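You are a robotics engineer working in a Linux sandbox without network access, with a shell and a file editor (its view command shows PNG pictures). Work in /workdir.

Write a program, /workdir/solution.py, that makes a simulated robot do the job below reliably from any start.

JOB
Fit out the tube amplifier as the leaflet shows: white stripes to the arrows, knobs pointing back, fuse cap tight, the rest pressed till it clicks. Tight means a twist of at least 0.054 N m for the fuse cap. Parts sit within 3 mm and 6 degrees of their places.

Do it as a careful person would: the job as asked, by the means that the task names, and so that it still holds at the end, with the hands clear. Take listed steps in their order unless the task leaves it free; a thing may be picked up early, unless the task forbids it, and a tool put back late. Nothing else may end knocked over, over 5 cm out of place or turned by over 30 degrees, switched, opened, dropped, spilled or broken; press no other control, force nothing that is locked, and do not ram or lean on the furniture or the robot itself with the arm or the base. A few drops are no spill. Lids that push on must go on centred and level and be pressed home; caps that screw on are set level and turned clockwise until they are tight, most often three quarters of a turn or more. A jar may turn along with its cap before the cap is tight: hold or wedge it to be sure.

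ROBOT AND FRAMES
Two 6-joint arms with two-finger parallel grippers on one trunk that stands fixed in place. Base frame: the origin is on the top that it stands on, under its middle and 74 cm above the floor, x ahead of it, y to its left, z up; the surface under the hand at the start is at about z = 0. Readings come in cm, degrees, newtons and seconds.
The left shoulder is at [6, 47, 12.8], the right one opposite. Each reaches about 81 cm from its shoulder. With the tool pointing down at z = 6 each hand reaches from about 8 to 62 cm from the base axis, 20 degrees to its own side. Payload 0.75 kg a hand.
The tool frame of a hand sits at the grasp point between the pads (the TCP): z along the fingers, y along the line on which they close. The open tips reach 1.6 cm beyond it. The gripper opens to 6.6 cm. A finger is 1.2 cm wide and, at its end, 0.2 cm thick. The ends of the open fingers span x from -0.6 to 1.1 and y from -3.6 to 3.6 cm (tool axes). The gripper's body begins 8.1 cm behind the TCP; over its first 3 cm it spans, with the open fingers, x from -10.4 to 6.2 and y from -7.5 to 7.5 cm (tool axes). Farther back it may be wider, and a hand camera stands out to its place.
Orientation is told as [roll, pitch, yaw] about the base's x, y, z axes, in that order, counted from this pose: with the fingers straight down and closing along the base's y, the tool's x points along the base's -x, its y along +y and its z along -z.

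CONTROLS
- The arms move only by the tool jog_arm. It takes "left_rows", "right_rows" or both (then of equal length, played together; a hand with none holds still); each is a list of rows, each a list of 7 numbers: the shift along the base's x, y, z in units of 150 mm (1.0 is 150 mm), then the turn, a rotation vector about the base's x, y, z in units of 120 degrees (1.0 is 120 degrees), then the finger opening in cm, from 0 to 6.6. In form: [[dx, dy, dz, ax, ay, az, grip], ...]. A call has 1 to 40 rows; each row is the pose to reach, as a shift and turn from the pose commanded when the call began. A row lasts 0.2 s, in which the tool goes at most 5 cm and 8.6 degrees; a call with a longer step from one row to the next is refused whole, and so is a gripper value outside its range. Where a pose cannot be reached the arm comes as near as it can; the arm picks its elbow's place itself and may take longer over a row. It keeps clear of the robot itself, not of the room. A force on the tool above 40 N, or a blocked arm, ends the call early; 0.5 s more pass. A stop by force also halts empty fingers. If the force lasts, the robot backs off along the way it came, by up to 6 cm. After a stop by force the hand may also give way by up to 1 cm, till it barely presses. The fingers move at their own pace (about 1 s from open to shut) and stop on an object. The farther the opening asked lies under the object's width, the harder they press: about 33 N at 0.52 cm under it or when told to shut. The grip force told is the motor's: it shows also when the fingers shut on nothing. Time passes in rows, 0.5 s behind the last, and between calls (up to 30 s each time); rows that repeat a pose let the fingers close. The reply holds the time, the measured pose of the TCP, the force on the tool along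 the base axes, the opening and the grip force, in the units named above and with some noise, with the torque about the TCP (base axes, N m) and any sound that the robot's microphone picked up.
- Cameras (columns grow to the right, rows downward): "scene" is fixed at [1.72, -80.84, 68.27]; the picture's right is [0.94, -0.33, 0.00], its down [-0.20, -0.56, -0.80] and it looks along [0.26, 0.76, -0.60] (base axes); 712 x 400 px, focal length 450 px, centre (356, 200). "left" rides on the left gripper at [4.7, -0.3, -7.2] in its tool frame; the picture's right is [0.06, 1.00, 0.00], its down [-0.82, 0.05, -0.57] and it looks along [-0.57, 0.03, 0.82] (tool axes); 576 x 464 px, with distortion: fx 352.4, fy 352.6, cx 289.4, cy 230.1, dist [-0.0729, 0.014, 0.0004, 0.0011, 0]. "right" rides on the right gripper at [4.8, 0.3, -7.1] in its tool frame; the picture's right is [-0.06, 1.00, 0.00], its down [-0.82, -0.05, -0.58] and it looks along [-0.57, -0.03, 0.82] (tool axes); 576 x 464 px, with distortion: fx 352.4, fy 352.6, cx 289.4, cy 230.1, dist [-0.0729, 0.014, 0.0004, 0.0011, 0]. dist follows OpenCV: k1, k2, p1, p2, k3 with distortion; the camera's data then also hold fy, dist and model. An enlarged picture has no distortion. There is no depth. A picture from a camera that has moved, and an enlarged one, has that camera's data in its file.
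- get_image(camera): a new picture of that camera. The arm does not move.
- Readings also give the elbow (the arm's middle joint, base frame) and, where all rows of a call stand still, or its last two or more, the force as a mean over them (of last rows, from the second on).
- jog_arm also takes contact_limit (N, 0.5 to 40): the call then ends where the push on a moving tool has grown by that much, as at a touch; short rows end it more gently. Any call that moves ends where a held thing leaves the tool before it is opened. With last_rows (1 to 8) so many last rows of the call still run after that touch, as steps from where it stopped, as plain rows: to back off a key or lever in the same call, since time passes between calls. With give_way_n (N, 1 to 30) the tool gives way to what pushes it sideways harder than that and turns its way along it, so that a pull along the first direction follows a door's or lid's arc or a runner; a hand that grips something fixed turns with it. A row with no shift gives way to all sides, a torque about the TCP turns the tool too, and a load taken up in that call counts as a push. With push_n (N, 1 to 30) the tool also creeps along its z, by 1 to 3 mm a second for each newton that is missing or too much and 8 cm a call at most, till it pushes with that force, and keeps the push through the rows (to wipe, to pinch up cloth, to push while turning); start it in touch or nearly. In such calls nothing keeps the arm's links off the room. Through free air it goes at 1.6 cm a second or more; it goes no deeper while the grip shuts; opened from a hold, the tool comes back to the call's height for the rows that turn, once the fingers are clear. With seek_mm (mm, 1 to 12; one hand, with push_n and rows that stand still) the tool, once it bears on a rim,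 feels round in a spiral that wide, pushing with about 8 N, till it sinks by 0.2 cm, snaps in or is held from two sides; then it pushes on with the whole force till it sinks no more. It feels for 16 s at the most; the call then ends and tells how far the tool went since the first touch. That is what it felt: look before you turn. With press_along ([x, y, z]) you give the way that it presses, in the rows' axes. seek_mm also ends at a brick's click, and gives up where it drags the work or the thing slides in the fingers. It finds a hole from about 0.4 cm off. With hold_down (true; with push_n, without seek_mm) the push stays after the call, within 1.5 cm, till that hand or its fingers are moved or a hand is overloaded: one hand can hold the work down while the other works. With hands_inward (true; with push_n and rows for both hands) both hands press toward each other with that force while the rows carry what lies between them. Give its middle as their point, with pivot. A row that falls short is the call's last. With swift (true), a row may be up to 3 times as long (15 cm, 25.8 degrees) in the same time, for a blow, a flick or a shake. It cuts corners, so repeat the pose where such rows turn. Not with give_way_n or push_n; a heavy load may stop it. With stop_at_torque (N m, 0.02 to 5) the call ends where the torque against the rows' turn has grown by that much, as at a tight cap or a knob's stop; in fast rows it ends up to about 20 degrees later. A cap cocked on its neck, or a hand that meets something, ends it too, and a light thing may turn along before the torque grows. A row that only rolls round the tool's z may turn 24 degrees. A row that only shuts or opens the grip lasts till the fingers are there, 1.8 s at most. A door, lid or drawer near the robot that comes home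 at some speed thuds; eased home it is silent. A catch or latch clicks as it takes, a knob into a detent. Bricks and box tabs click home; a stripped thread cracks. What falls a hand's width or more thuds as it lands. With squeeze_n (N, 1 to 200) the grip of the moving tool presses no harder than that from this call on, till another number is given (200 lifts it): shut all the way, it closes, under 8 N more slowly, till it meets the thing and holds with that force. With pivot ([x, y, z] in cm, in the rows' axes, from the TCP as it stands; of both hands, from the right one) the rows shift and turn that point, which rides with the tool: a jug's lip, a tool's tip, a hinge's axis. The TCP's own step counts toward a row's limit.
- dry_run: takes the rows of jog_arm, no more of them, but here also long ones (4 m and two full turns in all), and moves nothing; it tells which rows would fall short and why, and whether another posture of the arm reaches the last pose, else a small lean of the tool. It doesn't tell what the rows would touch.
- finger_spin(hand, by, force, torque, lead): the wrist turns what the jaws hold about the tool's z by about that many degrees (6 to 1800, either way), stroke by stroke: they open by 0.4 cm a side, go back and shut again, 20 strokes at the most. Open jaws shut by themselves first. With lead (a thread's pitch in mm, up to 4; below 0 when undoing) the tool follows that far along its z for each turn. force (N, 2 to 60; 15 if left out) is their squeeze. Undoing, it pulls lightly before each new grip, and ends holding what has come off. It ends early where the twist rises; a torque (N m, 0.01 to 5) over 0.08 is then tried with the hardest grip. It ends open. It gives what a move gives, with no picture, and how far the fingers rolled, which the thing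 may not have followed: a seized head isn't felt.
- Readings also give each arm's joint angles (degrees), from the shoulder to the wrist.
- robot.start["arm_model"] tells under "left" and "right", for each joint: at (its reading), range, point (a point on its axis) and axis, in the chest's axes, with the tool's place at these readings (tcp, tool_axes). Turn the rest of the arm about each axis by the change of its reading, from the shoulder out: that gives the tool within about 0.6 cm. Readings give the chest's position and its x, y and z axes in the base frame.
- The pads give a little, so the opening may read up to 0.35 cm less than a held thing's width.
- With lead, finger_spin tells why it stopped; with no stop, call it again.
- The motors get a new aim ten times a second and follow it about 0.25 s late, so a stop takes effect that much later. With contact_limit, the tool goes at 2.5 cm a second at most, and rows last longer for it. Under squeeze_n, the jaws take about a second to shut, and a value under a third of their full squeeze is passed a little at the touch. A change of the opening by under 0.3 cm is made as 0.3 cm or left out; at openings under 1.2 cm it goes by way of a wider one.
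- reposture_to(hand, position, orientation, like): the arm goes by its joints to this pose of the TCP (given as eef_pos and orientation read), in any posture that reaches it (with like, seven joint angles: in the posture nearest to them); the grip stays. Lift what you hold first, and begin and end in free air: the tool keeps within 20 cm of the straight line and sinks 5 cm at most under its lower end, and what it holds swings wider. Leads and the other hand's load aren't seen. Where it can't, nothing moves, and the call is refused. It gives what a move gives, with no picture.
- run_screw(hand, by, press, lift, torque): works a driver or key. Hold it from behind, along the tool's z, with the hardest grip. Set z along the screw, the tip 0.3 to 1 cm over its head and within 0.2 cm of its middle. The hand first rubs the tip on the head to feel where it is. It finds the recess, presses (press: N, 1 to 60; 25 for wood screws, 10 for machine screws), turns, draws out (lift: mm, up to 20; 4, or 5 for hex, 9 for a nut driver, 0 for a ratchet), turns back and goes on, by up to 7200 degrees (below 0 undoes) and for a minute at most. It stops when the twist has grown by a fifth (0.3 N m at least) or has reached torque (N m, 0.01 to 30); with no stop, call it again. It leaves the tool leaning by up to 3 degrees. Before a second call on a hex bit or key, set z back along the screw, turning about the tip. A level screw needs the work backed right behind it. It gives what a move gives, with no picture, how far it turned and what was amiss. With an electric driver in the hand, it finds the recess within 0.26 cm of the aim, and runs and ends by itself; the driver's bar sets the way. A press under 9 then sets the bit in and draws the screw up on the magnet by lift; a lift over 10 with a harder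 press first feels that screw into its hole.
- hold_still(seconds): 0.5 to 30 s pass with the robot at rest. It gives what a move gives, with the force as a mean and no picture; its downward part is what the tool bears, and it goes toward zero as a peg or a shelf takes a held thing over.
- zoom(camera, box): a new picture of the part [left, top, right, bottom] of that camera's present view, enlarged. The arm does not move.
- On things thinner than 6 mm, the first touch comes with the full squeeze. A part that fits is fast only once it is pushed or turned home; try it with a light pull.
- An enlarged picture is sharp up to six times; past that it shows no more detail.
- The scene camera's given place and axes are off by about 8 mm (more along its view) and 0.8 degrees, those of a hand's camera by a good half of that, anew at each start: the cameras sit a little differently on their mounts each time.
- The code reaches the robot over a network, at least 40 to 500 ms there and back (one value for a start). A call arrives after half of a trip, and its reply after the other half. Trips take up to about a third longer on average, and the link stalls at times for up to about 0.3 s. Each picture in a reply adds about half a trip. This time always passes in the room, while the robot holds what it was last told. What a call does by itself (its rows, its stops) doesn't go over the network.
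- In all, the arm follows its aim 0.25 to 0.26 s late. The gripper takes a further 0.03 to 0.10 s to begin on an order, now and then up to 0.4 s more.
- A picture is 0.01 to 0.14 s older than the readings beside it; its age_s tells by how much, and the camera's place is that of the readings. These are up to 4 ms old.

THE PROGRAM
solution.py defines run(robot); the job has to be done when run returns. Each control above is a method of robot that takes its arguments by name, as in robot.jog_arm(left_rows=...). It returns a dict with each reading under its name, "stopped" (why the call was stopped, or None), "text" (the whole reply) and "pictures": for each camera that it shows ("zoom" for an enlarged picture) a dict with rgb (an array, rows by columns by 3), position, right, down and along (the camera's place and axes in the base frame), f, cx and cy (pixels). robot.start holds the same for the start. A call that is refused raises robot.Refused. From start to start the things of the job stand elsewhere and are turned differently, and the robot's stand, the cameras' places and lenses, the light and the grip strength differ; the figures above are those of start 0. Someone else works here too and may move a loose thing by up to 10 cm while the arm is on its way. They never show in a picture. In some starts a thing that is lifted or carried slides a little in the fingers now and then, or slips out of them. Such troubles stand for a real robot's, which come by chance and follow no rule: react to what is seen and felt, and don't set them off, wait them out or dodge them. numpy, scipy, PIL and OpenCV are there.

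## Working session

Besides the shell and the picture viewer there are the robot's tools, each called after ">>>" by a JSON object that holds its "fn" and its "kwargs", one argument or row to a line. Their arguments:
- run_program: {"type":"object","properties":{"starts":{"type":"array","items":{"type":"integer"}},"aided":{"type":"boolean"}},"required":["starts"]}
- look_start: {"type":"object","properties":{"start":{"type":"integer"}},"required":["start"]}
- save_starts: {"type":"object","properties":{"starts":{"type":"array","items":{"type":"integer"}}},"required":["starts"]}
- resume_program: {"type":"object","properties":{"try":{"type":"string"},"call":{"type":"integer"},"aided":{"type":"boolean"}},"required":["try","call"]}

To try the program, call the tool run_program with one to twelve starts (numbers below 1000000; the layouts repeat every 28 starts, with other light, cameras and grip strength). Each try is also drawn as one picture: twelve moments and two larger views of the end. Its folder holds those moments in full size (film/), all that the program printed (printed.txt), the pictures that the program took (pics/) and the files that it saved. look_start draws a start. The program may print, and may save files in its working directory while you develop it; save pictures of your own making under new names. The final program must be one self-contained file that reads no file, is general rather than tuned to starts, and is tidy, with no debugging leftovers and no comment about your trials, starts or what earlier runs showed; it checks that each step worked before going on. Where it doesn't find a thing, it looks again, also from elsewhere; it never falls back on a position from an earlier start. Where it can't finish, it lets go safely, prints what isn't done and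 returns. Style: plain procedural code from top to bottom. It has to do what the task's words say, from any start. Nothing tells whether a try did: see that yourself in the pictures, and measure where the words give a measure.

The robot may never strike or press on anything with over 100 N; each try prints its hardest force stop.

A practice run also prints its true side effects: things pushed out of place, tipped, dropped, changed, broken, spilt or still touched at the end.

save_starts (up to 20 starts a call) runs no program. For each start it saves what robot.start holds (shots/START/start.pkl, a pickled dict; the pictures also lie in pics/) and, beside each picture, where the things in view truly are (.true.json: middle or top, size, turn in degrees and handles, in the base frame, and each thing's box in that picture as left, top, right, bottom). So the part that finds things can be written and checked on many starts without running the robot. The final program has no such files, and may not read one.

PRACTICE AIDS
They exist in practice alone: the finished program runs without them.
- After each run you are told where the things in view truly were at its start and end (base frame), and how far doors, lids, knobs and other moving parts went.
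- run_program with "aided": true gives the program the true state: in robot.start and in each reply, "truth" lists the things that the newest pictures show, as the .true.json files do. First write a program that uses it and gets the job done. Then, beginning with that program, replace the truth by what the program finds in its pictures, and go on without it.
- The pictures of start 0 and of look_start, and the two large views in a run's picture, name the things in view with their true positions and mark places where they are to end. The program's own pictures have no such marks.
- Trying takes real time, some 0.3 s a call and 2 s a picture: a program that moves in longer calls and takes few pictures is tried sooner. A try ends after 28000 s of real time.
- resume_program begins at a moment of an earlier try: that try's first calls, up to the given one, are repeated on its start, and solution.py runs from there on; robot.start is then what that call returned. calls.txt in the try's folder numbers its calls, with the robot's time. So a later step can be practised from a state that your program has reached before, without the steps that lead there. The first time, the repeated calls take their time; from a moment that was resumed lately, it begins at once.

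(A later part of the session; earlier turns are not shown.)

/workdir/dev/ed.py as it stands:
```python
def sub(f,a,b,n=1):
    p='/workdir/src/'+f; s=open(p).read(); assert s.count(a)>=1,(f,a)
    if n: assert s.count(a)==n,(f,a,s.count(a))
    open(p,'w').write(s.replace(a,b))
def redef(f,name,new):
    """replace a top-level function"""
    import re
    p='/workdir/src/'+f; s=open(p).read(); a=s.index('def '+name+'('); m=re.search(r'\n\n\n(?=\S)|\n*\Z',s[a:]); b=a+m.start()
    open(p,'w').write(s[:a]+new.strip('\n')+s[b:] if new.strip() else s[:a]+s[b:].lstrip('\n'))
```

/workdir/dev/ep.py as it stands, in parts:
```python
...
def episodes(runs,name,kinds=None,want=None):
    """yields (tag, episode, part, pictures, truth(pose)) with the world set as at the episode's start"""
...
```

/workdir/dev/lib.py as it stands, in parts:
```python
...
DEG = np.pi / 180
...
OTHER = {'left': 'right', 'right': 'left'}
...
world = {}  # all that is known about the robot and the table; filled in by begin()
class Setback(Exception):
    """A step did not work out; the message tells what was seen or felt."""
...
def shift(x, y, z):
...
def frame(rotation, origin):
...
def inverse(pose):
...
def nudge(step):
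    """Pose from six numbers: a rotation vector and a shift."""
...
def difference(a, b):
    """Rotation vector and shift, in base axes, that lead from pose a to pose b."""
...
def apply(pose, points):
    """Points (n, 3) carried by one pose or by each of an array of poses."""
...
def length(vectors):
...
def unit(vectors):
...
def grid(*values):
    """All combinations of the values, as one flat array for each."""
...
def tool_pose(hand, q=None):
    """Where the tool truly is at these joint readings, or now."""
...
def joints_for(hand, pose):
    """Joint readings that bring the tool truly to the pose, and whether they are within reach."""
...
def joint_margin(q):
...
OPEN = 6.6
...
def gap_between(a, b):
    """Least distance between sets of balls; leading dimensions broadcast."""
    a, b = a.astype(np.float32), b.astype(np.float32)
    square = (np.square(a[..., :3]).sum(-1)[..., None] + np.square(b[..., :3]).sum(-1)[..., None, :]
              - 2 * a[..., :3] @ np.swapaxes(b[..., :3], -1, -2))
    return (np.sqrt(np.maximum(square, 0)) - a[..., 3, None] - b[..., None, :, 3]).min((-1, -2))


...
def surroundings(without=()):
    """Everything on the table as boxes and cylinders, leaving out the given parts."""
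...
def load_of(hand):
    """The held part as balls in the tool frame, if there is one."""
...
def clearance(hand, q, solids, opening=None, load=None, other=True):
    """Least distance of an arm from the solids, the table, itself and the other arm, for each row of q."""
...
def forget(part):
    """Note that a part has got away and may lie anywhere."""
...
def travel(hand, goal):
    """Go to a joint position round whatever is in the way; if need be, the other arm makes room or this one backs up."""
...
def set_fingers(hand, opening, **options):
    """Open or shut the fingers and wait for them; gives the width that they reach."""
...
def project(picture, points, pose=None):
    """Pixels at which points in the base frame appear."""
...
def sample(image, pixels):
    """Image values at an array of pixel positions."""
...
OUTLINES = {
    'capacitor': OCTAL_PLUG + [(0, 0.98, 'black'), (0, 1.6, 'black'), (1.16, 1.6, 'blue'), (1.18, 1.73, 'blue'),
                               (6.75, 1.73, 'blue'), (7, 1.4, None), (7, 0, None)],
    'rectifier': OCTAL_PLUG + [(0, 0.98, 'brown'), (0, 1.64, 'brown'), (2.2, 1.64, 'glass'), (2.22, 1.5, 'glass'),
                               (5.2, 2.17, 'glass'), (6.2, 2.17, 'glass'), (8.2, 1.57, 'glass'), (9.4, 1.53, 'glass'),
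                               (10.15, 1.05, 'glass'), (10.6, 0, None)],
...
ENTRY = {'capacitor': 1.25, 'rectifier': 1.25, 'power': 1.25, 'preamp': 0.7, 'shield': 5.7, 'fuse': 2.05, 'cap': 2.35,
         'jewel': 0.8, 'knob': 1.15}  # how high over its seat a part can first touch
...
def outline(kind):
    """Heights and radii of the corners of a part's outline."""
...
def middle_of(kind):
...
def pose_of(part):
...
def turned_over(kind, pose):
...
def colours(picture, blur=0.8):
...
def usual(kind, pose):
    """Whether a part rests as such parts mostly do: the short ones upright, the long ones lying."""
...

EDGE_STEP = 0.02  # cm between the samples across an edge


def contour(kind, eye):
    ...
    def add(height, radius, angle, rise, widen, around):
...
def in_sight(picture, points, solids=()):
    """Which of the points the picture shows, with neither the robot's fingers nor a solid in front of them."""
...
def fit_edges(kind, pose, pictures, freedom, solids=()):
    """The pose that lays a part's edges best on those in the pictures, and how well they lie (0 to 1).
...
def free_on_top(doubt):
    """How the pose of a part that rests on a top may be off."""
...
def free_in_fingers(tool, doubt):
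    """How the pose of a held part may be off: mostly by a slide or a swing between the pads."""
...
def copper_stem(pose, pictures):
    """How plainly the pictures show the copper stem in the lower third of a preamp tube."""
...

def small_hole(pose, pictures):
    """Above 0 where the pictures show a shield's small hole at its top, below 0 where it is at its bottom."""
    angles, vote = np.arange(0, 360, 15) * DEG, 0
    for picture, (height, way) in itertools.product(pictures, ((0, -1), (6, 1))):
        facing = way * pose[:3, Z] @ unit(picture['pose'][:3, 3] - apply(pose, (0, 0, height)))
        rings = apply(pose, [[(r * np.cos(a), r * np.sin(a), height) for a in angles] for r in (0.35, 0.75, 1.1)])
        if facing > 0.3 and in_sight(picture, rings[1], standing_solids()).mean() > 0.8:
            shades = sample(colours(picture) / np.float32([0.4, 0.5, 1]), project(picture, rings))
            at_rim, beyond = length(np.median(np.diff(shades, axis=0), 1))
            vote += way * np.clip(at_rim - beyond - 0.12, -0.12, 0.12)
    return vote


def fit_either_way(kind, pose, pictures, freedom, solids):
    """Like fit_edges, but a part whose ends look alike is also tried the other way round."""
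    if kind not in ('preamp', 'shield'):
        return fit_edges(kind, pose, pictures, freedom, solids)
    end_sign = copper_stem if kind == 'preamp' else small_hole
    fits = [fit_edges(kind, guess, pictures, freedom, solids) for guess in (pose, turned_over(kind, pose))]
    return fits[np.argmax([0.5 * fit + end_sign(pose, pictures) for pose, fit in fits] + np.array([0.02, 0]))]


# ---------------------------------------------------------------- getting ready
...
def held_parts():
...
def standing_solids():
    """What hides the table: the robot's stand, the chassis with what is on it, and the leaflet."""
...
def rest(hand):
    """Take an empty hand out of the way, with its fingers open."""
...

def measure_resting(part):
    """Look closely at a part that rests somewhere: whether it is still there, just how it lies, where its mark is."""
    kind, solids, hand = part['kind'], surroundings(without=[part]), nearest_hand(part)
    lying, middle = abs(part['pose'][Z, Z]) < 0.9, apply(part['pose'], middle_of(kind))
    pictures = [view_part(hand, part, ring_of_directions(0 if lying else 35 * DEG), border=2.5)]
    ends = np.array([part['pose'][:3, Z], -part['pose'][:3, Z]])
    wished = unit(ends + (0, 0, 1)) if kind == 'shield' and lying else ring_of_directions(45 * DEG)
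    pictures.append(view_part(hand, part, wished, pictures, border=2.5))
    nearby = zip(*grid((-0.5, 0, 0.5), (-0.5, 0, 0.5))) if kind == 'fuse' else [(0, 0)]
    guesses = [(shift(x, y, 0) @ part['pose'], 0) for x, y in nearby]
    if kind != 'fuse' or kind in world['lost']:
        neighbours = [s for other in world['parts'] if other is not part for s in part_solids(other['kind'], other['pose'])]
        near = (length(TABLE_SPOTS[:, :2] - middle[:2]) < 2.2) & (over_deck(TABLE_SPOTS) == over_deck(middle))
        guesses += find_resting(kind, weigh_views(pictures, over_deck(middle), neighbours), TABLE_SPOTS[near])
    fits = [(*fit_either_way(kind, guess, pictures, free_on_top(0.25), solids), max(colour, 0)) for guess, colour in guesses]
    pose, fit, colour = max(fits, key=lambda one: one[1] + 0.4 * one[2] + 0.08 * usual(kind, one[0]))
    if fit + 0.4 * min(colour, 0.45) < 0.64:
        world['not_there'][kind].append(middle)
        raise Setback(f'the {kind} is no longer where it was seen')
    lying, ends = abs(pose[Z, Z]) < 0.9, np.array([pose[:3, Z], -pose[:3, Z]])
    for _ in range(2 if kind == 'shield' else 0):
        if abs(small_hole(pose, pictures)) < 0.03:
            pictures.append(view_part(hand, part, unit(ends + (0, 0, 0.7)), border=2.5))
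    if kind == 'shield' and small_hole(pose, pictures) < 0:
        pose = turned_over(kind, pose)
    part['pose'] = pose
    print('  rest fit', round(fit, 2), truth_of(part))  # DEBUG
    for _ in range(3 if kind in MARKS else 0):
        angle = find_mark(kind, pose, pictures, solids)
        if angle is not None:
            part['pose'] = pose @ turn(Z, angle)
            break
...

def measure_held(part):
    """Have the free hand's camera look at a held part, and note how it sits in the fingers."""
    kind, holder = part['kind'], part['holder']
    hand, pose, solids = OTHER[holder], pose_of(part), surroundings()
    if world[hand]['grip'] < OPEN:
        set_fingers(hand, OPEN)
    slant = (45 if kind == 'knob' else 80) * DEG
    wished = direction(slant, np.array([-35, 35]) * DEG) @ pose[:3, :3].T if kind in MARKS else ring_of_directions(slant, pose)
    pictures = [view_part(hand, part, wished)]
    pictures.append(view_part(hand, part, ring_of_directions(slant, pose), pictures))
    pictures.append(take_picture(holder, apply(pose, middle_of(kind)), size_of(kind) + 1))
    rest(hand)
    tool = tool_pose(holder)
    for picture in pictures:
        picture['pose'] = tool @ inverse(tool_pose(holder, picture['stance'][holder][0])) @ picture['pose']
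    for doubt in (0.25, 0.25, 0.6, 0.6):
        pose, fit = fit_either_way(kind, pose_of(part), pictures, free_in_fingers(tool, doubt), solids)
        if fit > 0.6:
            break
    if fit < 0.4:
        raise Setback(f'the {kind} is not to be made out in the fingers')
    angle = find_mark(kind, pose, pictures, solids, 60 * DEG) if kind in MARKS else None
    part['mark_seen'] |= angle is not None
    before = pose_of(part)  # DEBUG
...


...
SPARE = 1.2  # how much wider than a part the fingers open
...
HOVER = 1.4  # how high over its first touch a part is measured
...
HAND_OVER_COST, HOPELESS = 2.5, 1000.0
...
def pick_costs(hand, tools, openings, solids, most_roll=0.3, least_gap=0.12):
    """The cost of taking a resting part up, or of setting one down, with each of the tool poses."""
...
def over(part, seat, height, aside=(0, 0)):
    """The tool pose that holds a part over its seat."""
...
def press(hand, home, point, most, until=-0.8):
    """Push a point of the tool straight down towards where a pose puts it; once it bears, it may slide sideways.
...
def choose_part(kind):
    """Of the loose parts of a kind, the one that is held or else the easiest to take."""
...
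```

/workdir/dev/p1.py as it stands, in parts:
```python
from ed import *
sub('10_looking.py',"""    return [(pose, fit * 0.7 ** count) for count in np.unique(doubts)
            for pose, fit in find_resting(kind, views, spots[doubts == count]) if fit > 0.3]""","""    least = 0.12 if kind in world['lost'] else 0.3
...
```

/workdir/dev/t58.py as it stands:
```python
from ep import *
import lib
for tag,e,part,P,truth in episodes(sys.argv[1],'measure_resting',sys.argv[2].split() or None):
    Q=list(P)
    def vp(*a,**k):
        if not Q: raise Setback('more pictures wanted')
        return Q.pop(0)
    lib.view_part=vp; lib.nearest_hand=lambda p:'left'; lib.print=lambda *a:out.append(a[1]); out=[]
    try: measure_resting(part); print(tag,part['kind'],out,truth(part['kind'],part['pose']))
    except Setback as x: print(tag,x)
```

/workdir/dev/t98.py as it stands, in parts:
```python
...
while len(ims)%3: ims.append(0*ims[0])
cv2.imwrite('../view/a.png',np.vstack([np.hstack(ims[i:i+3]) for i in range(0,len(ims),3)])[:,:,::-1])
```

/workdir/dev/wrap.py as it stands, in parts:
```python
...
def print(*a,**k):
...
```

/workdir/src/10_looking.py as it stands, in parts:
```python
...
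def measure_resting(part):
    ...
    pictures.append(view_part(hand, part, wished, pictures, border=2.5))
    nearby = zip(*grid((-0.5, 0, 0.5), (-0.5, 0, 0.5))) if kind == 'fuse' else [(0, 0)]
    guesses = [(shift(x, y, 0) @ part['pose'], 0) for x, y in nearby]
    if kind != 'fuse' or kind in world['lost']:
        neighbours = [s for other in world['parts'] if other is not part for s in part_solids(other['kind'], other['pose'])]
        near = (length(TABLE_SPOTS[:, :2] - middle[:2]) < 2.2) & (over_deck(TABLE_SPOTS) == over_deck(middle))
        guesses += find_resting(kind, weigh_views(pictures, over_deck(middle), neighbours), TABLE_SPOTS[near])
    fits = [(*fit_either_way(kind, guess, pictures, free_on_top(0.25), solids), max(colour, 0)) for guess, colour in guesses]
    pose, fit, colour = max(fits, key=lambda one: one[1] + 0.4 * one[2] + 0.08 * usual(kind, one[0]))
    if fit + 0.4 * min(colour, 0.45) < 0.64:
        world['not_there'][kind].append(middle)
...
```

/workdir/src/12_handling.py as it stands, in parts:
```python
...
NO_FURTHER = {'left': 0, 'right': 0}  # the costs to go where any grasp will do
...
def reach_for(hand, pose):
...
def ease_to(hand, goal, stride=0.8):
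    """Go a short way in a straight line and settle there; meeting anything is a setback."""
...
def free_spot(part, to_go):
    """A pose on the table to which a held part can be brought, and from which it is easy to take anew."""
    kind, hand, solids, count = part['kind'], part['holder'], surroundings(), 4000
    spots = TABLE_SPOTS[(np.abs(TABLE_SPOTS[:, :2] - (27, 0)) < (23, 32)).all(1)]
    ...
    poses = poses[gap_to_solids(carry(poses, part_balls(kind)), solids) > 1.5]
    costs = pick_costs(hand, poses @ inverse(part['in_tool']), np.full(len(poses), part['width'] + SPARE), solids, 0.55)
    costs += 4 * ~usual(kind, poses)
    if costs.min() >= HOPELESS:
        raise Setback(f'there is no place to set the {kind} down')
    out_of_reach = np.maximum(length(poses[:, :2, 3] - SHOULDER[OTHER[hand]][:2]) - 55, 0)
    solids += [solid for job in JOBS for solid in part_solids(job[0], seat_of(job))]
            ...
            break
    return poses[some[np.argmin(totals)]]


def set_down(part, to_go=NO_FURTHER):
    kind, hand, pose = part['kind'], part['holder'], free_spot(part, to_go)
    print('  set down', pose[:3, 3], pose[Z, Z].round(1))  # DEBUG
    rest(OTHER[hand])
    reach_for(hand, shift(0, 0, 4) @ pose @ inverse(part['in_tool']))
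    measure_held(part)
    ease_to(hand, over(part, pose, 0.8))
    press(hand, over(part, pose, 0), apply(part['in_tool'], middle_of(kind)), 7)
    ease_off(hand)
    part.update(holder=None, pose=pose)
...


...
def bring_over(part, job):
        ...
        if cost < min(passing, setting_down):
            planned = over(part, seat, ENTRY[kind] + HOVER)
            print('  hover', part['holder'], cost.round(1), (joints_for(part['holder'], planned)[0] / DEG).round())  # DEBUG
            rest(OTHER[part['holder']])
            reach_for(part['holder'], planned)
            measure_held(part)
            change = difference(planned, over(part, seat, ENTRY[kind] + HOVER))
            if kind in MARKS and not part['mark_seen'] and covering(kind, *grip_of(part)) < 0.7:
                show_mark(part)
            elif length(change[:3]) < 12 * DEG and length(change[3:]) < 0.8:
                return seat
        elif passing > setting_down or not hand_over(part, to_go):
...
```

```bash
cd /workdir/dev; python3 - <<'E'
from ed import *
sub('10_looking.py',"""    nearby = zip(*grid((-0.5, 0, 0.5), (-0.5, 0, 0.5))) if kind == 'fuse' else [(0, 0)]
    guesses = [(shift(x, y, 0) @ part['pose'], 0) for x, y in nearby]
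""","""    guesses = [(part['pose'], 0)]
""")
sub('10_looking.py',"""TABLE_SPOTS[near])
""","""TABLE_SPOTS[near])
    if kind == 'fuse':  # so thin a thing is placed but roughly by its colours
        guesses = [(nearby, colour) for guess, colour in guesses for nearby in shift(*grid((-0.5, 0, 0.5), (-0.5, 0, 0.5), [0])) @ guess]
""")
E
./build.sh - ; OMP_NUM_THREADS=1 python3 t58.py "048_*" fuse | sed 's/array//g;s/np.float32//' | cut -c1-100; OMP_NUM_THREADS=1 python3 t58.py "048_*" cap | sed 's/array//g;s/np.float32//' | cut -c1-100
```

```text
2575 solution.py
048/0:1061 fuse [(0.82)] (([0.2 , 0.05, 0.01]), 0, 1)
048/0:1127 the fuse is no longer where it was seen
048/1:1249 fuse [(0.85)] (([0.  , 0.07, 0.06]), 0, 0)
048/1:1326 fuse [(0.82)] (([0.08, 0.06, 0.06]), 0, 0)
048/1:1396 fuse [(0.76)] (([0.06, 0.1 , 0.02]), 90, 90)
048/1:1467 fuse [(0.77)] (([0.07, 0.11, 0.03]), 90, 90)
048/1:1530 fuse [(0.76)] (([0.05, 0.1 , 0.03]), 90, 89)
048/1:1598 fuse [(0.76)] (([0.03, 0.13, 0.01]), 90, 90)
048/13:1104 fuse [(0.84)] (([0.26, 0.21, 0.04]), 0, 0)
048/13:1173 fuse [(0.8)] (([0.22, 0.15, 0.07]), 0, 0)
048/13:1243 fuse [(0.75)] (([0.21, 0.22, 0.04]), 90, 91)
048/13:1312 fuse [(0.75)] (([0.27, 0.17, 0.01]), 90, 92)
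048/13:1382 fuse [(0.77)] (([0.24, 0.2 , 0.05]), 90, 90)
048/13:1447 fuse [(0.75)] (([0.25, 0.17, 0.02]), 90, 92)
048/2:1235 fuse [(0.82)] (([0.14, 0.07, 0.06]), 0, 0)
048/2:1317 fuse [(0.83)] (([0.13, 0.1 , 0.05]), 0, 1)
048/21:1278 fuse [(0.83)] (([0.05, 0.09, 0.07]), 0, 0)
048/21:1352 fuse [(0.82)] (([0.08, 0.12, 0.04]), 0, 1)
048/21:1409 fuse [(0.82)] (([0.07, 0.14, 0.05]), 0, 1)
048/21:1465 fuse [(0.82)] (([0.07, 0.13, 0.05]), 0, 0)
048/21:1528 fuse [(0.8)] (([0.06, 0.13, 0.03]), 0, 1)
048/3:1112 fuse [(0.81)] (([-0.01, -0.14,  0.03]), 0, 1)
048/3:1179 fuse [(0.82)] (([-0.03, -0.11,  0.02]), 0, 1)
048/3:1234 fuse [(0.83)] (([-0.04, -0.16,  0.03]), 0, 0)
048/3:1300 fuse [(0.83)] (([ 0.05, -0.12,  0.03]), 0, 1)
048/3:1366 fuse [(0.82)] (([ 0.06, -0.13,  0.02]), 0, 0)
048/3:1420 fuse [(0.82)] (([ 0.09, -0.13,  0.04]), 0, 0)
048/4:1134 fuse [(0.77)] (([0.11, 0.08, 0.12]), 0, 1)
048/4:1203 the fuse is no longer where it was seen
048/4:1266 the fuse is no longer where it was seen
048/4:1330 fuse [(0.75)] (([0.12, 0.04, 0.08]), 90, 90)
048/4:1391 fuse [(0.71)] (([ 0.19,  0.14, -0.01]), 90, 89)
048/4:1454 fuse [(0.75)] (([0.12, 0.03, 0.07]), 90, 90)
048/7:1543 fuse [(0.82)] (([0.08, 0.02, 0.07]), 0, 1)
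048/7:1617 fuse [(0.8)] (([0.04, 0.  , 0.05]), 0, 1)
048/7:1669 the fuse is no longer where it was seen
048/7:1724 fuse [(0.79)] (([0.04, 0.02, 0.05]), 0, 1)
048/7:1776 the fuse is no longer where it was seen
048/7:1828 fuse [(0.81)] (([0.05, 0.02, 0.06]), 0, 1)
048/0:1180 cap [(0.75)] (([-0.19,  0.06,  0.06]), 0, 0)
048/0:1254 the cap is no longer where it was seen
048/0:1306 the cap is no longer where it was seen
048/0:1357 the cap is no longer where it was seen
048/0:1412 cap [(0.75)] (([0.19, 0.14, 0.05]), 89, 90)
048/0:1454 cap [(0.82)] (([0.06, 0.12, 0.04]), 180, 180)
048/1:1614 cap [(0.81)] (([0.02, 0.13, 0.02]), 0, 1)
048/1:1687 cap [(0.76)] (([0.05, 0.07, 0.07]), 0, 0)
048/13:1461 cap [(0.77)] (([-0.17, -0.01,  0.08]), 0, 0)
048/13:1530 cap [(0.74)] (([0.19, 0.27, 0.04]), 89, 92)
048/2:1369 cap [(0.8)] (([-0.12,  0.16,  0.01]), 0, 1)
048/2:1435 cap [(0.74)] (([-0.08,  0.24,  0.01]), 89, 88)
048/2:1472 cap [(0.86)] (([0.16, 0.09, 0.01]), 89, 90)
048/21:1580 cap [(0.76)] (([0.03, 0.12, 0.03]), 0, 1)
048/21:1646 cap [(0.73)] (([ 0.07,  0.09, -0.05]), 89, 88)
048/3:1439 cap [(0.74)] (([ 0.16, -0.06,  0.06]), 0, 1)
048/3:1507 cap [(0.81)] (([ 0.01, -0.06, -0.  ]), 89, 178)
048/3:1753 cap [(0.8)] (([-0.02, -0.21, -0.01]), 180, 179)
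048/3:2135 cap [(0.81)] (([ 0.05, -0.21,  0.02]), 180, 180)
048/4:1462 cap [(0.74)] (([0.03, 0.1 , 0.04]), 0, 0)
048/4:1531 cap [(0.69)] (([ 0.16,  0.03, -0.02]), 89, 90)
048/4:1777 cap [(0.76)] (([ 0.13,  0.12, -0.03]), 180, 179)
048/4:2161 cap [(0.82)] None
048/7:1837 cap [(0.8)] (([0.06, 0.03, 0.04]), 0, 1)
048/7:1904 cap [(0.78)] (([0.05, 0.11, 0.01]), 89, 91)
048/7:1947 cap [(0.86)] (([0.22, 0.1 , 0.01]), 89, 88)
```

```bash
cd /workdir/dev; cat > t101.py <<'E'
from ep import *
import lib
ims=[]
want=sys.argv[1].split()
for tag,e,part,P,truth in episodes('048_*','measure_resting',['cap']):
    if tag.split('/')[1] not in want: continue
    pose=[p for p in e['after'] if p['kind']=='cap'][0]['pose']
    for p in P[:2]:
        c=project(p,apply(pose,middle_of('cap'))); r=int(p['f']*2.3/length(p['pose'][:3,3]-pose[:3,3]))
        im=cv2.getRectSubPix(p['rgb'],(2*r,2*r),tuple(map(float,c))); im=cv2.resize(im,(240,240))
        im=(255*(im/255.)**0.6).astype(np.uint8); cv2.putText(im,tag,(3,14),0,.45,(255,255,0),1); ims.append(im)
while len(ims)%6: ims.append(0*ims[0])
cv2.imwrite('../view/a.png',np.vstack([np.hstack(ims[i:i+6]) for i in range(0,len(ims),6)])[:,:,::-1])
E
rm -f ../view/a.png; OMP_NUM_THREADS=1 python3 t101.py "0:1180 0:1454 3:1753 4:1777 1:1687 2:1435 3:1507 4:1531 7:1947"
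```

```text
(no output)
```

View /workdir/view/a.png

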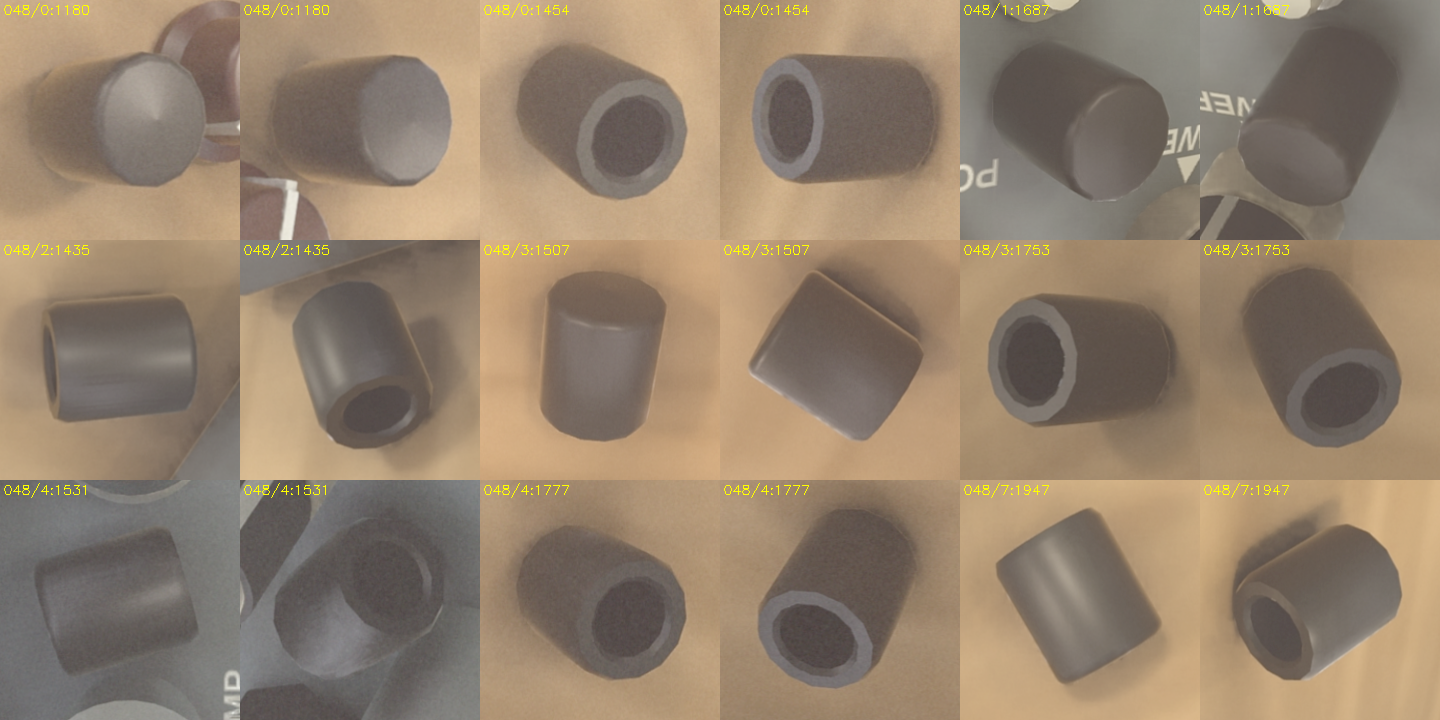

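```bash
cd /workdir/dev; python3 - <<'E'
from ed import *
redef('08_fitting.py','small_hole','''
def right_end_up(kind, pose, pictures):
    """Above 0 where the pictures show a part's bore at the end at which the pose has it, below 0 where at the other."""
    (radii, bored_end), angles, vote = BORES[kind], np.arange(0, 360, 15) * DEG, 0
    for picture, (height, way) in itertools.product(pictures, ((0, -1), (outline(kind)[0][-2], 1))):
        facing = way * pose[:3, Z] @ unit(picture['pose'][:3, 3] - apply(pose, (0, 0, height)))
        rings = apply(pose, [[(r * np.cos(a), r * np.sin(a), height) for a in angles] for r in radii])
        if facing > 0.3 and in_sight(picture, rings[1], standing_solids()).mean() > 0.8:
            shades = sample(colours(picture) / np.float32([0.4, 0.5, 1]), project(picture, rings))
            at_rim, beyond = length(np.median(np.diff(shades, axis=0), 1))
            vote += way * bored_end * np.clip(at_rim - beyond - 0.12, -0.12, 0.12)
    return vote
''')
sub('08_fitting.py',"EDGE_STEP = 0.02  # cm between the samples across an edge\n","""EDGE_STEP = 0.02  # cm between the samples across an edge
BORES = {'shield': ((0.35, 0.75, 1.1), 1), 'cap': ((0.92, 0.5, 0.1), -1)}  # three radii, the first two astride its rim; its end
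""")
redef('08_fitting.py','fit_either_way','''
def fit_either_way(kind, pose, pictures, freedom, solids):
    """Like fit_edges, but a part whose ends look alike is also tried the other way round."""
    if kind != 'preamp' and kind not in BORES:
        return fit_edges(kind, pose, pictures, freedom, solids)
    fits = [fit_edges(kind, guess, pictures, freedom, solids) for guess in (pose, turned_over(kind, pose))]
    signs = [right_end_up(kind, pose, pictures) if kind in BORES else copper_stem(pose, pictures) for pose, _ in fits]
    return fits[np.argmax([0.5 * fit + sign for (_, fit), sign in zip(fits, signs)] + np.array([0.02, 0]))]
''')
sub('10_looking.py',"""    wished = unit(ends + (0, 0, 1)) if kind == 'shield' and lying""","""    wished = unit(ends + (0, 0, 1)) if kind in BORES and lying""")
sub('10_looking.py',"""    for _ in range(2 if kind == 'shield' else 0):
        if abs(small_hole(pose, pictures)) < 0.03:""","""    for _ in range(2 if kind in BORES else 0):
        if abs(right_end_up(kind, pose, pictures)) < 0.03:""")
sub('10_looking.py',"if kind == 'shield' and small_hole(pose, pictures) < 0:","if kind in BORES and right_end_up(kind, pose, pictures) < 0:")
E
./build.sh - ; cat > t102.py <<'E'
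from ep import *
import lib
def votes(pose,P):
    out=[]
    for p in P:
        out.append(round(float(right_end_up('cap',pose,[p])),2))
    return out
for name in ('measure_resting','measure_held'):
  o=[]
  for tag,e,part,P,truth in episodes(sys.argv[1],name,['cap']):
    if e['error']: continue
    after=[p for p in e['after'] if p['kind']=='cap'][0]
    if name=='measure_held':
        h=part['holder']; tool=tool_pose(h)
        for p in P: p['pose']=tool@inverse(tool_pose(h,p['stance'][h][0]))@p['pose']
    pose=pose_of(after)
    fits=[fit_edges('cap',g,P[:3],free_on_top(0.25) if name=='measure_resting' else free_in_fingers(tool,0.25),surroundings([part])) for g in (pose,turned_over('cap',pose))]
    t=truth('cap',pose)
    o.append(f"{tag} {t and t[1]} {votes(fits[0][0],P)} {fits[0][1]:.2f} | {right_end_up('cap',fits[1][0],P):.2f} {fits[1][1]:.2f}".replace(', ',' '))
  print(name); print('\n'.join('   '.join(o[i:i+2]) for i in range(0,len(o),2)))
E
OMP_NUM_THREADS=1 python3 t102.py "04[1256]_*" | sed 's/0\././g'
```

```text
2576 solution.py
measure_resting
041/109:1109 0 [.12 .12] .80 | -.24 .77   041/85:989 0 [.1 .12] .75 | -.22 .75
041/89:848 0 [.12 .1] .79 | -.21 .68   041/89:882 0 [.12 .11] .79 | -.22 .69
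041/91:790 0 [.12 .12] .81 | -.24 .78   041/92:746 0 [.11 .11] .81 | -.24 .78
041/93:856 0 [.12 .11] .77 | -.24 .75   041/94:758 0 [.12 .12] .78 | -.24 .77
041/94:798 0 [.12 .12] .75 | -.22 .65   041/97:946 0 [.12 .12] .78 | -.24 .76
041/99:757 0 [.12 .12] .84 | -.24 .82   042/101:672 0 [.12 .12] .79 | -.24 .75
042/102:772 0 [.11 .12] .80 | -.22 .79   042/102:817 0 [.12 .11] .72 | -.24 .63
042/104:863 0 [.11 .11] .84 | -.20 .79   042/104:905 0 [.11 .12] .78 | -.24 .77
042/105:712 0 [.12 .12] .74 | -.24 .72   042/105:749 0 [.1 .12] .76 | -.21 .75
042/107:684 0 [.12 .12] .79 | -.24 .74   042/108:760 0 [.12 .11] .80 | -.21 .76
042/110:801 0 [.12 .12] .77 | -.24 .75   042/111:804 0 [.12 .12] .80 | -.24 .75
042/121:787 0 [.12 .1] .83 | -.22 .79   045/140:722 0 [.12 .11] .78 | -.23 .75
045/140:765 0 [.12 .11] .80 | -.24 .78   045/142:691 0 [.12 .12] .82 | -.24 .81
045/143:736 0 [.11 .04] .74 | -.16 .71   045/144:796 0 [.12 .12] .79 | -.24 .77
045/148:740 0 [.11 .11] .79 | -.23 .77   045/151:841 0 [.11 .12] .83 | -.22 .76
045/151:877 0 [.12 .12] .76 | -.24 .74   045/151:922 0 [.12 .12] .78 | -.22 .76
045/151:961 0 [.12 .1] .83 | -.23 .71   045/151:999 0 [.12 .12] .81 | -.24 .76
045/151:1035 0 [.12 .12] .76 | -.24 .75   045/151:1071 0 [.12 .12] .78 | -.24 .72
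045/151:1105 0 [.12 .12] .78 | -.24 .77   045/151:1197 0 [.11 .1] .76 | -.17 .68
045/152:715 0 [.12 .12] .77 | -.23 .67   045/152:750 0 [.12 .1] .78 | -.22 .72
045/156:768 0 [.12 .11] .80 | -.24 .78   046/159:1024 0 [.12 .12] .78 | -.24 .77
046/159:1062 0 [.12 .12] .76 | -.21 .66   046/160:1073 0 [.12 .1] .80 | -.21 .75
046/160:1112 0 [.12 .12] .80 | -.24 .78   046/162:739 0 [.11 .12] .80 | -.23 .72
046/163:736 0 [.12 .12] .76 | -.24 .73   046/164:781 0 [.12 .11] .82 | -.20 .78
046/166:741 0 [.12 .11] .76 | -.24 .77   046/174:918 0 [.12 .12] .78 | -.24 .76
046/174:956 0 [.11 .1] .74 | -.21 .73   046/177:914 0 [.12 .12] .82 | -.24 .79
046/179:663 0 [.11 .12] .77 | -.21 .66   046/179:709 0 [.12 .12] .73 | -.24 .74
measure_held
041/109:1124 1 [.0 .12 .07] .75 | -.22 .70   041/85:1010 0 [.0 .08 .06] .76 | -.09 .71
041/89:865 1 [.0 .0 .12] .83 | -.12 .81   041/89:909 0 [.0 .0 .1] .82 | -.10 .77
041/91:806 1 [.0 .0 .12] .73 | -.12 .70   041/92:803 0 [.0 .07 .07] .74 | -.13 .74
041/94:778 0 [.0 .09 .12] .76 | -.22 .78   041/94:825 0 [.0 .0 .11] .81 | -.12 .76
041/97:969 2 [.06 .04 .1] .81 | -.07 .74   041/99:778 0 [.0 .12 .11] .76 | -.23 .70
042/101:692 0 [.0 .0 .11] .79 | -.12 .72   042/102:837 1 [.0 .08 .11] .78 | -.23 .69
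042/104:882 0 [.0 .07 .11] .76 | -.19 .71   042/104:930 1 [.0 .12 .12] .77 | -.24 .71
042/105:724 1 [.0 .0 .11] .77 | -.10 .78   042/105:769 1 [.0 .0 .07] .78 | -.09 .75
042/107:700 1 [.0 .0 .1] .76 | -.11 .73   042/108:777 2 [.0 .03 .1] .76 | -.16 .72
042/110:824 0 [.0 .1 .09] .82 | -.21 .75   042/111:826 0 [.0 .0 .11] .79 | -.11 .73
042/121:804 1 [.0 .0 .12] .78 | -.12 .76   045/140:741 1 [.0 .0 .12] .73 | -.12 .77
045/140:784 0 [.0 .11 .1] .81 | -.24 .74   045/142:705 0 [.0 .0 .1] .67 | -.10 .62
045/143:752 1 [.0 .0 .12] .78 | -.12 .73   045/144:814 1 [.0 .0 .06] .76 | -.08 .72
045/148:759 1 [.12 .0 .1] .65 | -.21 .62   045/151:858 0 [.0 .0 .12] .74 | -.12 .75
045/151:899 0 [.12 .0 .11] .73 | -.20 .75   045/151:942 1 [.11 .0 .12] .74 | -.12 .73
045/151:982 0 [.0 .0 .1] .73 | -.12 .67   045/151:1016 1 [.0 .0 .12] .79 | -.12 .76
045/151:1057 1 [.0 .0 .12] .80 | -.12 .79   045/151:1088 0 [.1 .0 .1] .76 | -.24 .76
045/151:1124 0 [.0 .1 .12] .74 | -.21 .72   045/151:1217 0 [.0 .0 .11] .79 | -.12 .76
045/152:732 1 [.0 .09 .12] .83 | -.20 .79   045/152:776 1 [.0 .06 .12] .79 | -.24 .74
045/156:783 1 [.0 .0 .09] .75 | -.10 .72   046/159:1042 1 [.0 .0 .12] .67 | -.11 .75
046/159:1079 0 [.12 .0 .12] .70 | -.12 .72   046/160:1091 0 [.0 .07 .11] .80 | -.20 .73
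046/160:1135 0 [.0 .12 .12] .79 | -.24 .72   046/162:759 1 [.0 .0 .12] .73 | -.12 .69
046/163:754 0 [.0 .0 .08] .78 | -.09 .72   046/164:797 1 [.0 .0 .08] .79 | -.08 .73
046/166:764 1 [.0 .11 .12] .74 | -.22 .64   046/174:933 1 [.0 .0 .12] .77 | -.12 .74
046/174:976 0 [.09 .12 .08] .74 | -.30 .75   046/177:932 1 [.0 .0 .12] .75 | -.12 .72
046/179:683 0 [.0 .11 .12] .73 | -.24 .69   046/179:737 0 [.0 .0 .12] .74 | -.12 .72
```

```bash
cd /workdir/dev; OMP_NUM_THREADS=1 python3 t58.py "048_*" cap | sed 's/array//g;s/np.float32//' | cut -c1-100 | grep -v "), 0, [01])"; OMP_NUM_THREADS=1 python3 t102.py "048_start[034]" | sed 's/0\././g' | head -24; for s in 3 13 7 21; do echo "--- $s"; grep -n "DROP jewel" -A22 ../runs/048_start$s/debug.txt | grep -v "chassis \[" | grep -v "^[0-9]*-==" | cut -c1-110 | head -7; done
```

```text
048/0:1254 the cap is no longer where it was seen
048/0:1306 more pictures wanted
048/0:1357 the cap is no longer where it was seen
048/0:1412 cap [(0.74)] (([0.18, 0.14, 0.05]), 89, 90)
048/0:1454 cap [(0.75)] (([0.06, 0.16, 0.17]), 180, 1)
048/1:1614 cap [(0.81)] (([0.02, 0.14, 0.04]), 0, 5)
048/13:1530 cap [(0.73)] (([0.21, 0.26, 0.04]), 89, 92)
048/2:1369 cap [(0.79)] (([-0.1 ,  0.16,  0.01]), 0, 4)
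048/2:1435 cap [(0.72)] (([-0.03,  0.1 , -0.03]), 89, 91)
048/2:1472 cap [(0.78)] (([0.01, 0.15, 0.01]), 89, 90)
048/21:1646 more pictures wanted
048/3:1439 cap [(0.74)] (([ 0.15, -0.03,  0.04]), 0, 5)
048/3:1507 cap [(0.81)] (([ 0.17, -0.08,  0.03]), 89, 1)
048/3:1753 cap [(0.7)] (([-0.01, -0.22,  0.15]), 180, 5)
048/3:2135 cap [(0.69)] (([ 0.01, -0.24,  0.17]), 180, 5)
048/4:1531 more pictures wanted
048/4:1777 cap [(0.71)] (([0.13, 0.15, 0.15]), 180, 0)
048/4:2161 cap [(0.67)] None
048/7:1904 cap [(0.77)] (([ 0.07,  0.13, -0.01]), 89, 92)
048/7:1947 cap [(0.82)] (([0.06, 0.09, 0.03]), 89, 89)
measure_resting
048/0:1180 0 [.11 .12] .74 | -.19 .70   048/0:1412 89 [.0 -.05] .75 | .04 .69
048/0:1454 180 [-.12 -.12] .82 | .24 .75   048/3:1439 0 [.12 .12] .74 | -.24 .73
048/3:1507 89 [-.12 .0] .81 | .12 .80   048/3:1753 180 [-.12 -.12] .80 | .24 .68
048/3:2135 180 [-.12 -.12] .81 | .24 .71   048/4:1462 0 [.12 .11] .74 | -.16 .68
048/4:1531 89 [.0 .02] .74 | -.01 .70   048/4:1777 180 [-.12 -.12] .77 | .24 .71
048/4:2161 None [-.12 -.12] .82 | .24 .67
measure_held
048/0:1432 178 [.0 -.12 .0] .79 | .12 .76   048/0:1481 179 [.0 -.12 -.12] .80 | .22 .68
048/0:1519 178 [.0 -.12 -.12] .80 | .23 .76   048/0:1558 177 [.0 -.12 -.12] .82 | .24 .78
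048/0:1599 177 [.0 -.12 -.1] .81 | .23 .79   048/0:1643 177 [.0 -.12 -.1] .83 | .23 .81
048/0:1682 177 [.04 .0 -.03] .78 | .11 .73   048/0:1719 178 [.0 -.12 -.12] .81 | .20 .78
048/0:1756 178 [.0 -.12 -.07] .81 | .20 .77   048/0:1794 178 [-.01 .0 .0] .84 | .11 .73
048/3:1523 108 [-.12 -.12 -.07] .75 | .35 .67   048/3:1548 179 [.0 .0 -.12] .87 | .11 .78
048/3:1594 178 [.0 -.06 -.12] .76 | .15 .66   048/3:1633 179 [.0 .0 -.12] .74 | .12 .67
048/3:1679 178 [.0 -.11 -.11] .74 | .17 .65   048/3:1732 178 [.0 .0 -.12] .80 | .12 .72
048/3:1774 179 [.0 .0 -.08] .70 | .09 .66   048/3:1811 179 [.0 -.08 -.06] .69 | .02 .64
048/3:1851 179 [.0 .0 -.08] .67 | .07 .68   048/3:1890 178 [.0 .08 -.11] .69 | .08 .67
048/3:1941 177 [.0 .0 -.11] .74 | .09 .69   048/3:1983 177 [.0 .0 -.11] .74 | .12 .70
048/3:2023 177 [.0 .0 -.12] .76 | .08 .71   048/3:2060 177 [.0 .0 -.11] .75 | .10 .71
048/3:2110 177 [.0 .0 -.04] .72 | .02 .70   048/3:2158 179 [.0 .0 -.06] .74 | .06 .70
048/3:2202 180 [.0 .0 -.09] .76 | .11 .72   048/3:2243 179 [.0 -.03 .02] .74 | .00 .71
048/3:2284 180 [.0 .0 -.05] .78 | .09 .72   048/3:2335 179 [.0 -.07 -.03] .79 | .03 .76
048/3:2377 179 [.0 .0 -.02] .79 | .06 .74   048/3:2417 179 [.0 .0 -.03] .80 | .02 .73
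--- 3
546:DROP jewel  [ 36.86 -43.74   4.9 ]
547-jewel: dropped
550-jewel: no loose jewel is to be seen
553-jewel: no loose jewel is to be seen
556-jewel: no loose jewel is to be seen
559-jewel: the jewel is no longer where it was seen
562-jewel: the jewel is no longer where it was seen
--- 13
261:DROP jewel  [-0.74 -8.42  4.84]
262-jewel: dropped
265-jewel: no loose jewel is to be seen
268-jewel: no loose jewel is to be seen
271-jewel: no loose jewel is to be seen
274-jewel: no loose jewel is to be seen
277-jewel: the jewel is no longer where it was seen
--- 7
284:DROP jewel deck [ 30.39 -11.08  17.86]
285-  [2256 jog_arm] None heard: thud
286-jewel: dropped
289-jewel: the jewel is no longer where it was seen
292-  rest fit 0.79 [0.02 0.03 0.04] t122 y-176
293-jewel: there is no way to take the jewel
296-  rest fit 0.78 [0.   0.02 0.08] t122 y-176
--- 21
```

```bash
cd /workdir/dev; python3 - <<'E'
from ed import *
sub('12_handling.py','''    """A pose on the table to which a held part can be brought, and from which it is easy to take anew."""
''','''    """A pose on the table from which a held part is easy to take anew, and how high over it the hand has to stop."""
''')
sub('12_handling.py','''    costs = pick_costs(hand, poses @ inverse(part['in_tool']), np.full(len(poses), part['width'] + SPARE), solids, 0.55)
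    costs += 4 * ~usual(kind, poses)
    if costs.min() >= HOPELESS:
        raise Setback(f'there is no place to set the {kind} down')
''','''    for short in (0, 0.5, 1.2):  # the fingers may reach lower than the part does
        tools = shift(0, 0, short) @ poses @ inverse(part['in_tool'])
        costs = pick_costs(hand, tools, np.full(len(poses), part['width'] + SPARE), solids, 0.55) + 4 * ~usual(kind, poses)
        if costs.min() < HOPELESS:
            break
    else:
        raise Setback(f'there is no place to set the {kind} down')
''')
sub('12_handling.py','''    return poses[some[np.argmin(totals)]]
''','''    return poses[some[np.argmin(totals)]], short
''')
sub('12_handling.py','''    kind, hand, pose = part['kind'], part['holder'], free_spot(part, to_go)
    print('  set down', pose[:3, 3], pose[Z, Z].round(1))  # DEBUG
    rest(OTHER[hand])
    reach_for(hand, shift(0, 0, 4) @ pose @ inverse(part['in_tool']))
    measure_held(part)
    ease_to(hand, over(part, pose, 0.8))
    press(hand, over(part, pose, 0), apply(part['in_tool'], middle_of(kind)), 7)
''','''    kind, hand, (pose, short) = part['kind'], part['holder'], free_spot(part, to_go)
    print('  set down', pose[:3, 3], pose[Z, Z].round(1), short)  # DEBUG
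    rest(OTHER[hand])
    reach_for(hand, over(part, pose, short + 4))
    measure_held(part)
    ease_to(hand, over(part, pose, short + 0.8))
    press(hand, over(part, pose, short), apply(part['in_tool'], middle_of(kind)), 7)
''')
E
grep -n "free_spot" ../src/*.py
```

```text
../src/12_handling.py:89:def free_spot(part, to_go):
../src/12_handling.py:117:    kind, hand, (pose, short) = part['kind'], part['holder'], free_spot(part, to_go)
```

```bash
cd /workdir/dev; python3 - <<'E'
from ed import *
sub('12_handling.py','''    rest(OTHER[hand])
    reach_for(hand, over(part, pose, short + 4))
    measure_held(part)
''','''    if not hover(part, pose, short + 4, leeway=2):
        raise Setback(f'the {kind} has shifted in the fingers')
''')
sub('12_handling.py','''def set_down(part, to_go=NO_FURTHER):''','''def hover(part, pose, height, leeway=1):
    """Hold a part over a pose and measure it there; tells whether it sits in the fingers about as was thought."""
    planned = over(part, pose, height)
    rest(OTHER[part['holder']])
    reach_for(part['holder'], planned)
    measure_held(part)
    change = difference(planned, over(part, pose, height)) / leeway
    return length(change[:3]) < 12 * DEG and length(change[3:]) < 0.8


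def set_down(part, to_go=NO_FURTHER):''')
sub('12_handling.py','''            planned = over(part, seat, ENTRY[kind] + HOVER)
            print('  hover', part['holder'], cost.round(1), (joints_for(part['holder'], planned)[0] / DEG).round())  # DEBUG
            rest(OTHER[part['holder']])
            reach_for(part['holder'], planned)
            measure_held(part)
            change = difference(planned, over(part, seat, ENTRY[kind] + HOVER))
''','''            print('  hover', part['holder'], cost.round(1))  # DEBUG
            as_thought = hover(part, seat, ENTRY[kind] + HOVER)
''')
sub('12_handling.py','''            elif length(change[:3]) < 12 * DEG and length(change[3:]) < 0.8:
''','''            elif as_thought:
''')
E
grep -A1 -h "set down" ../runs/04[0-8]*/debug.txt | grep held | python3 -c "
import sys,re,numpy as np
A=[]
for l in sys.stdin:
    v=np.array(re.findall(r'\[([^\]]*)\]',l)[0].split(),float); a=l.split()[2]
    A.append((np.linalg.norm(v[:3]),np.linalg.norm(v[3:]),0 if a=='None' else abs(float(a))))
A=np.array(A); print(len(A)); print(np.sort(A[:,0])[-8:].round(1),np.sort(A[:,1])[-8:].round(1),np.sort(A[:,2])[-12:].round(1))"
```

```text
51
[2.4 2.8 2.9 3.1 3.1 3.4 3.7 4. ] [0.2 0.2 0.2 0.2 0.2 0.2 0.2 0.6] [0.4 0.6 0.8 0.8 1.1 1.1 1.2 1.6 1.9 2.  3.6 4. ]
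```

```bash
cd /workdir/dev; cat > e23.py <<'E'
def experiment(robot):
    real=pick_up; done={'capacitor','rectifier','power','shield'}; rng=np.random.default_rng(int(abs(robot.start['left_eef_pos'][0])*100))
    def dropping(part,*a):
        real(part,*a); kind,hand=part['kind'],part['holder']
        if kind in done or part is not choose_part(kind): return
        done.add(kind); deck=rng.uniform()<0.3
        if deck:
            place=apply(world['chassis'],np.c_[rng.uniform(-12,12,600),rng.uniform(-7,2,600),rng.uniform(12,19,600)])
            poses=frame(Rotation.random(600,rng).as_matrix(),place)@shift(*-middle_of(kind))
        else:
            poses=nudge(np.c_[rng.normal(0,.35,(600,3)),np.zeros((600,3))])@pose_of(part)
            poses[:,:3,3]=pose_of(part)[:3,3]+rng.uniform((-2,-2,0),(2,2,6),(600,3))
        q,ok=joints_for(hand,poses@inverse(part['in_tool'])); q=q[ok&(joint_margin(q)>5*DEG)]
        q=q[clearance(hand,q,surroundings(),load=load_of(hand),other=False)>2]
        if len(q): travel(hand,q[0])
        print('DROP',kind,'deck'*deck,apply(pose_of(part),middle_of(kind))); forget(part); set_fingers(hand,OPEN)
        raise Setback('dropped')
    globals()['pick_up']=dropping
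    global persist
    old=persist
    def patient(name,step):
        ok=old(name,step)
        if not ok and name in OUTLINES:
            print('GAVE UP',name)
            for p in held_parts(): old('down',lambda n:set_down(p))
            return not held_parts()
        return ok
    persist=patient
    RUN(robot)
RUN=run
E
./build.sh dev/e23.py
```

```text
2614 solution.py
```

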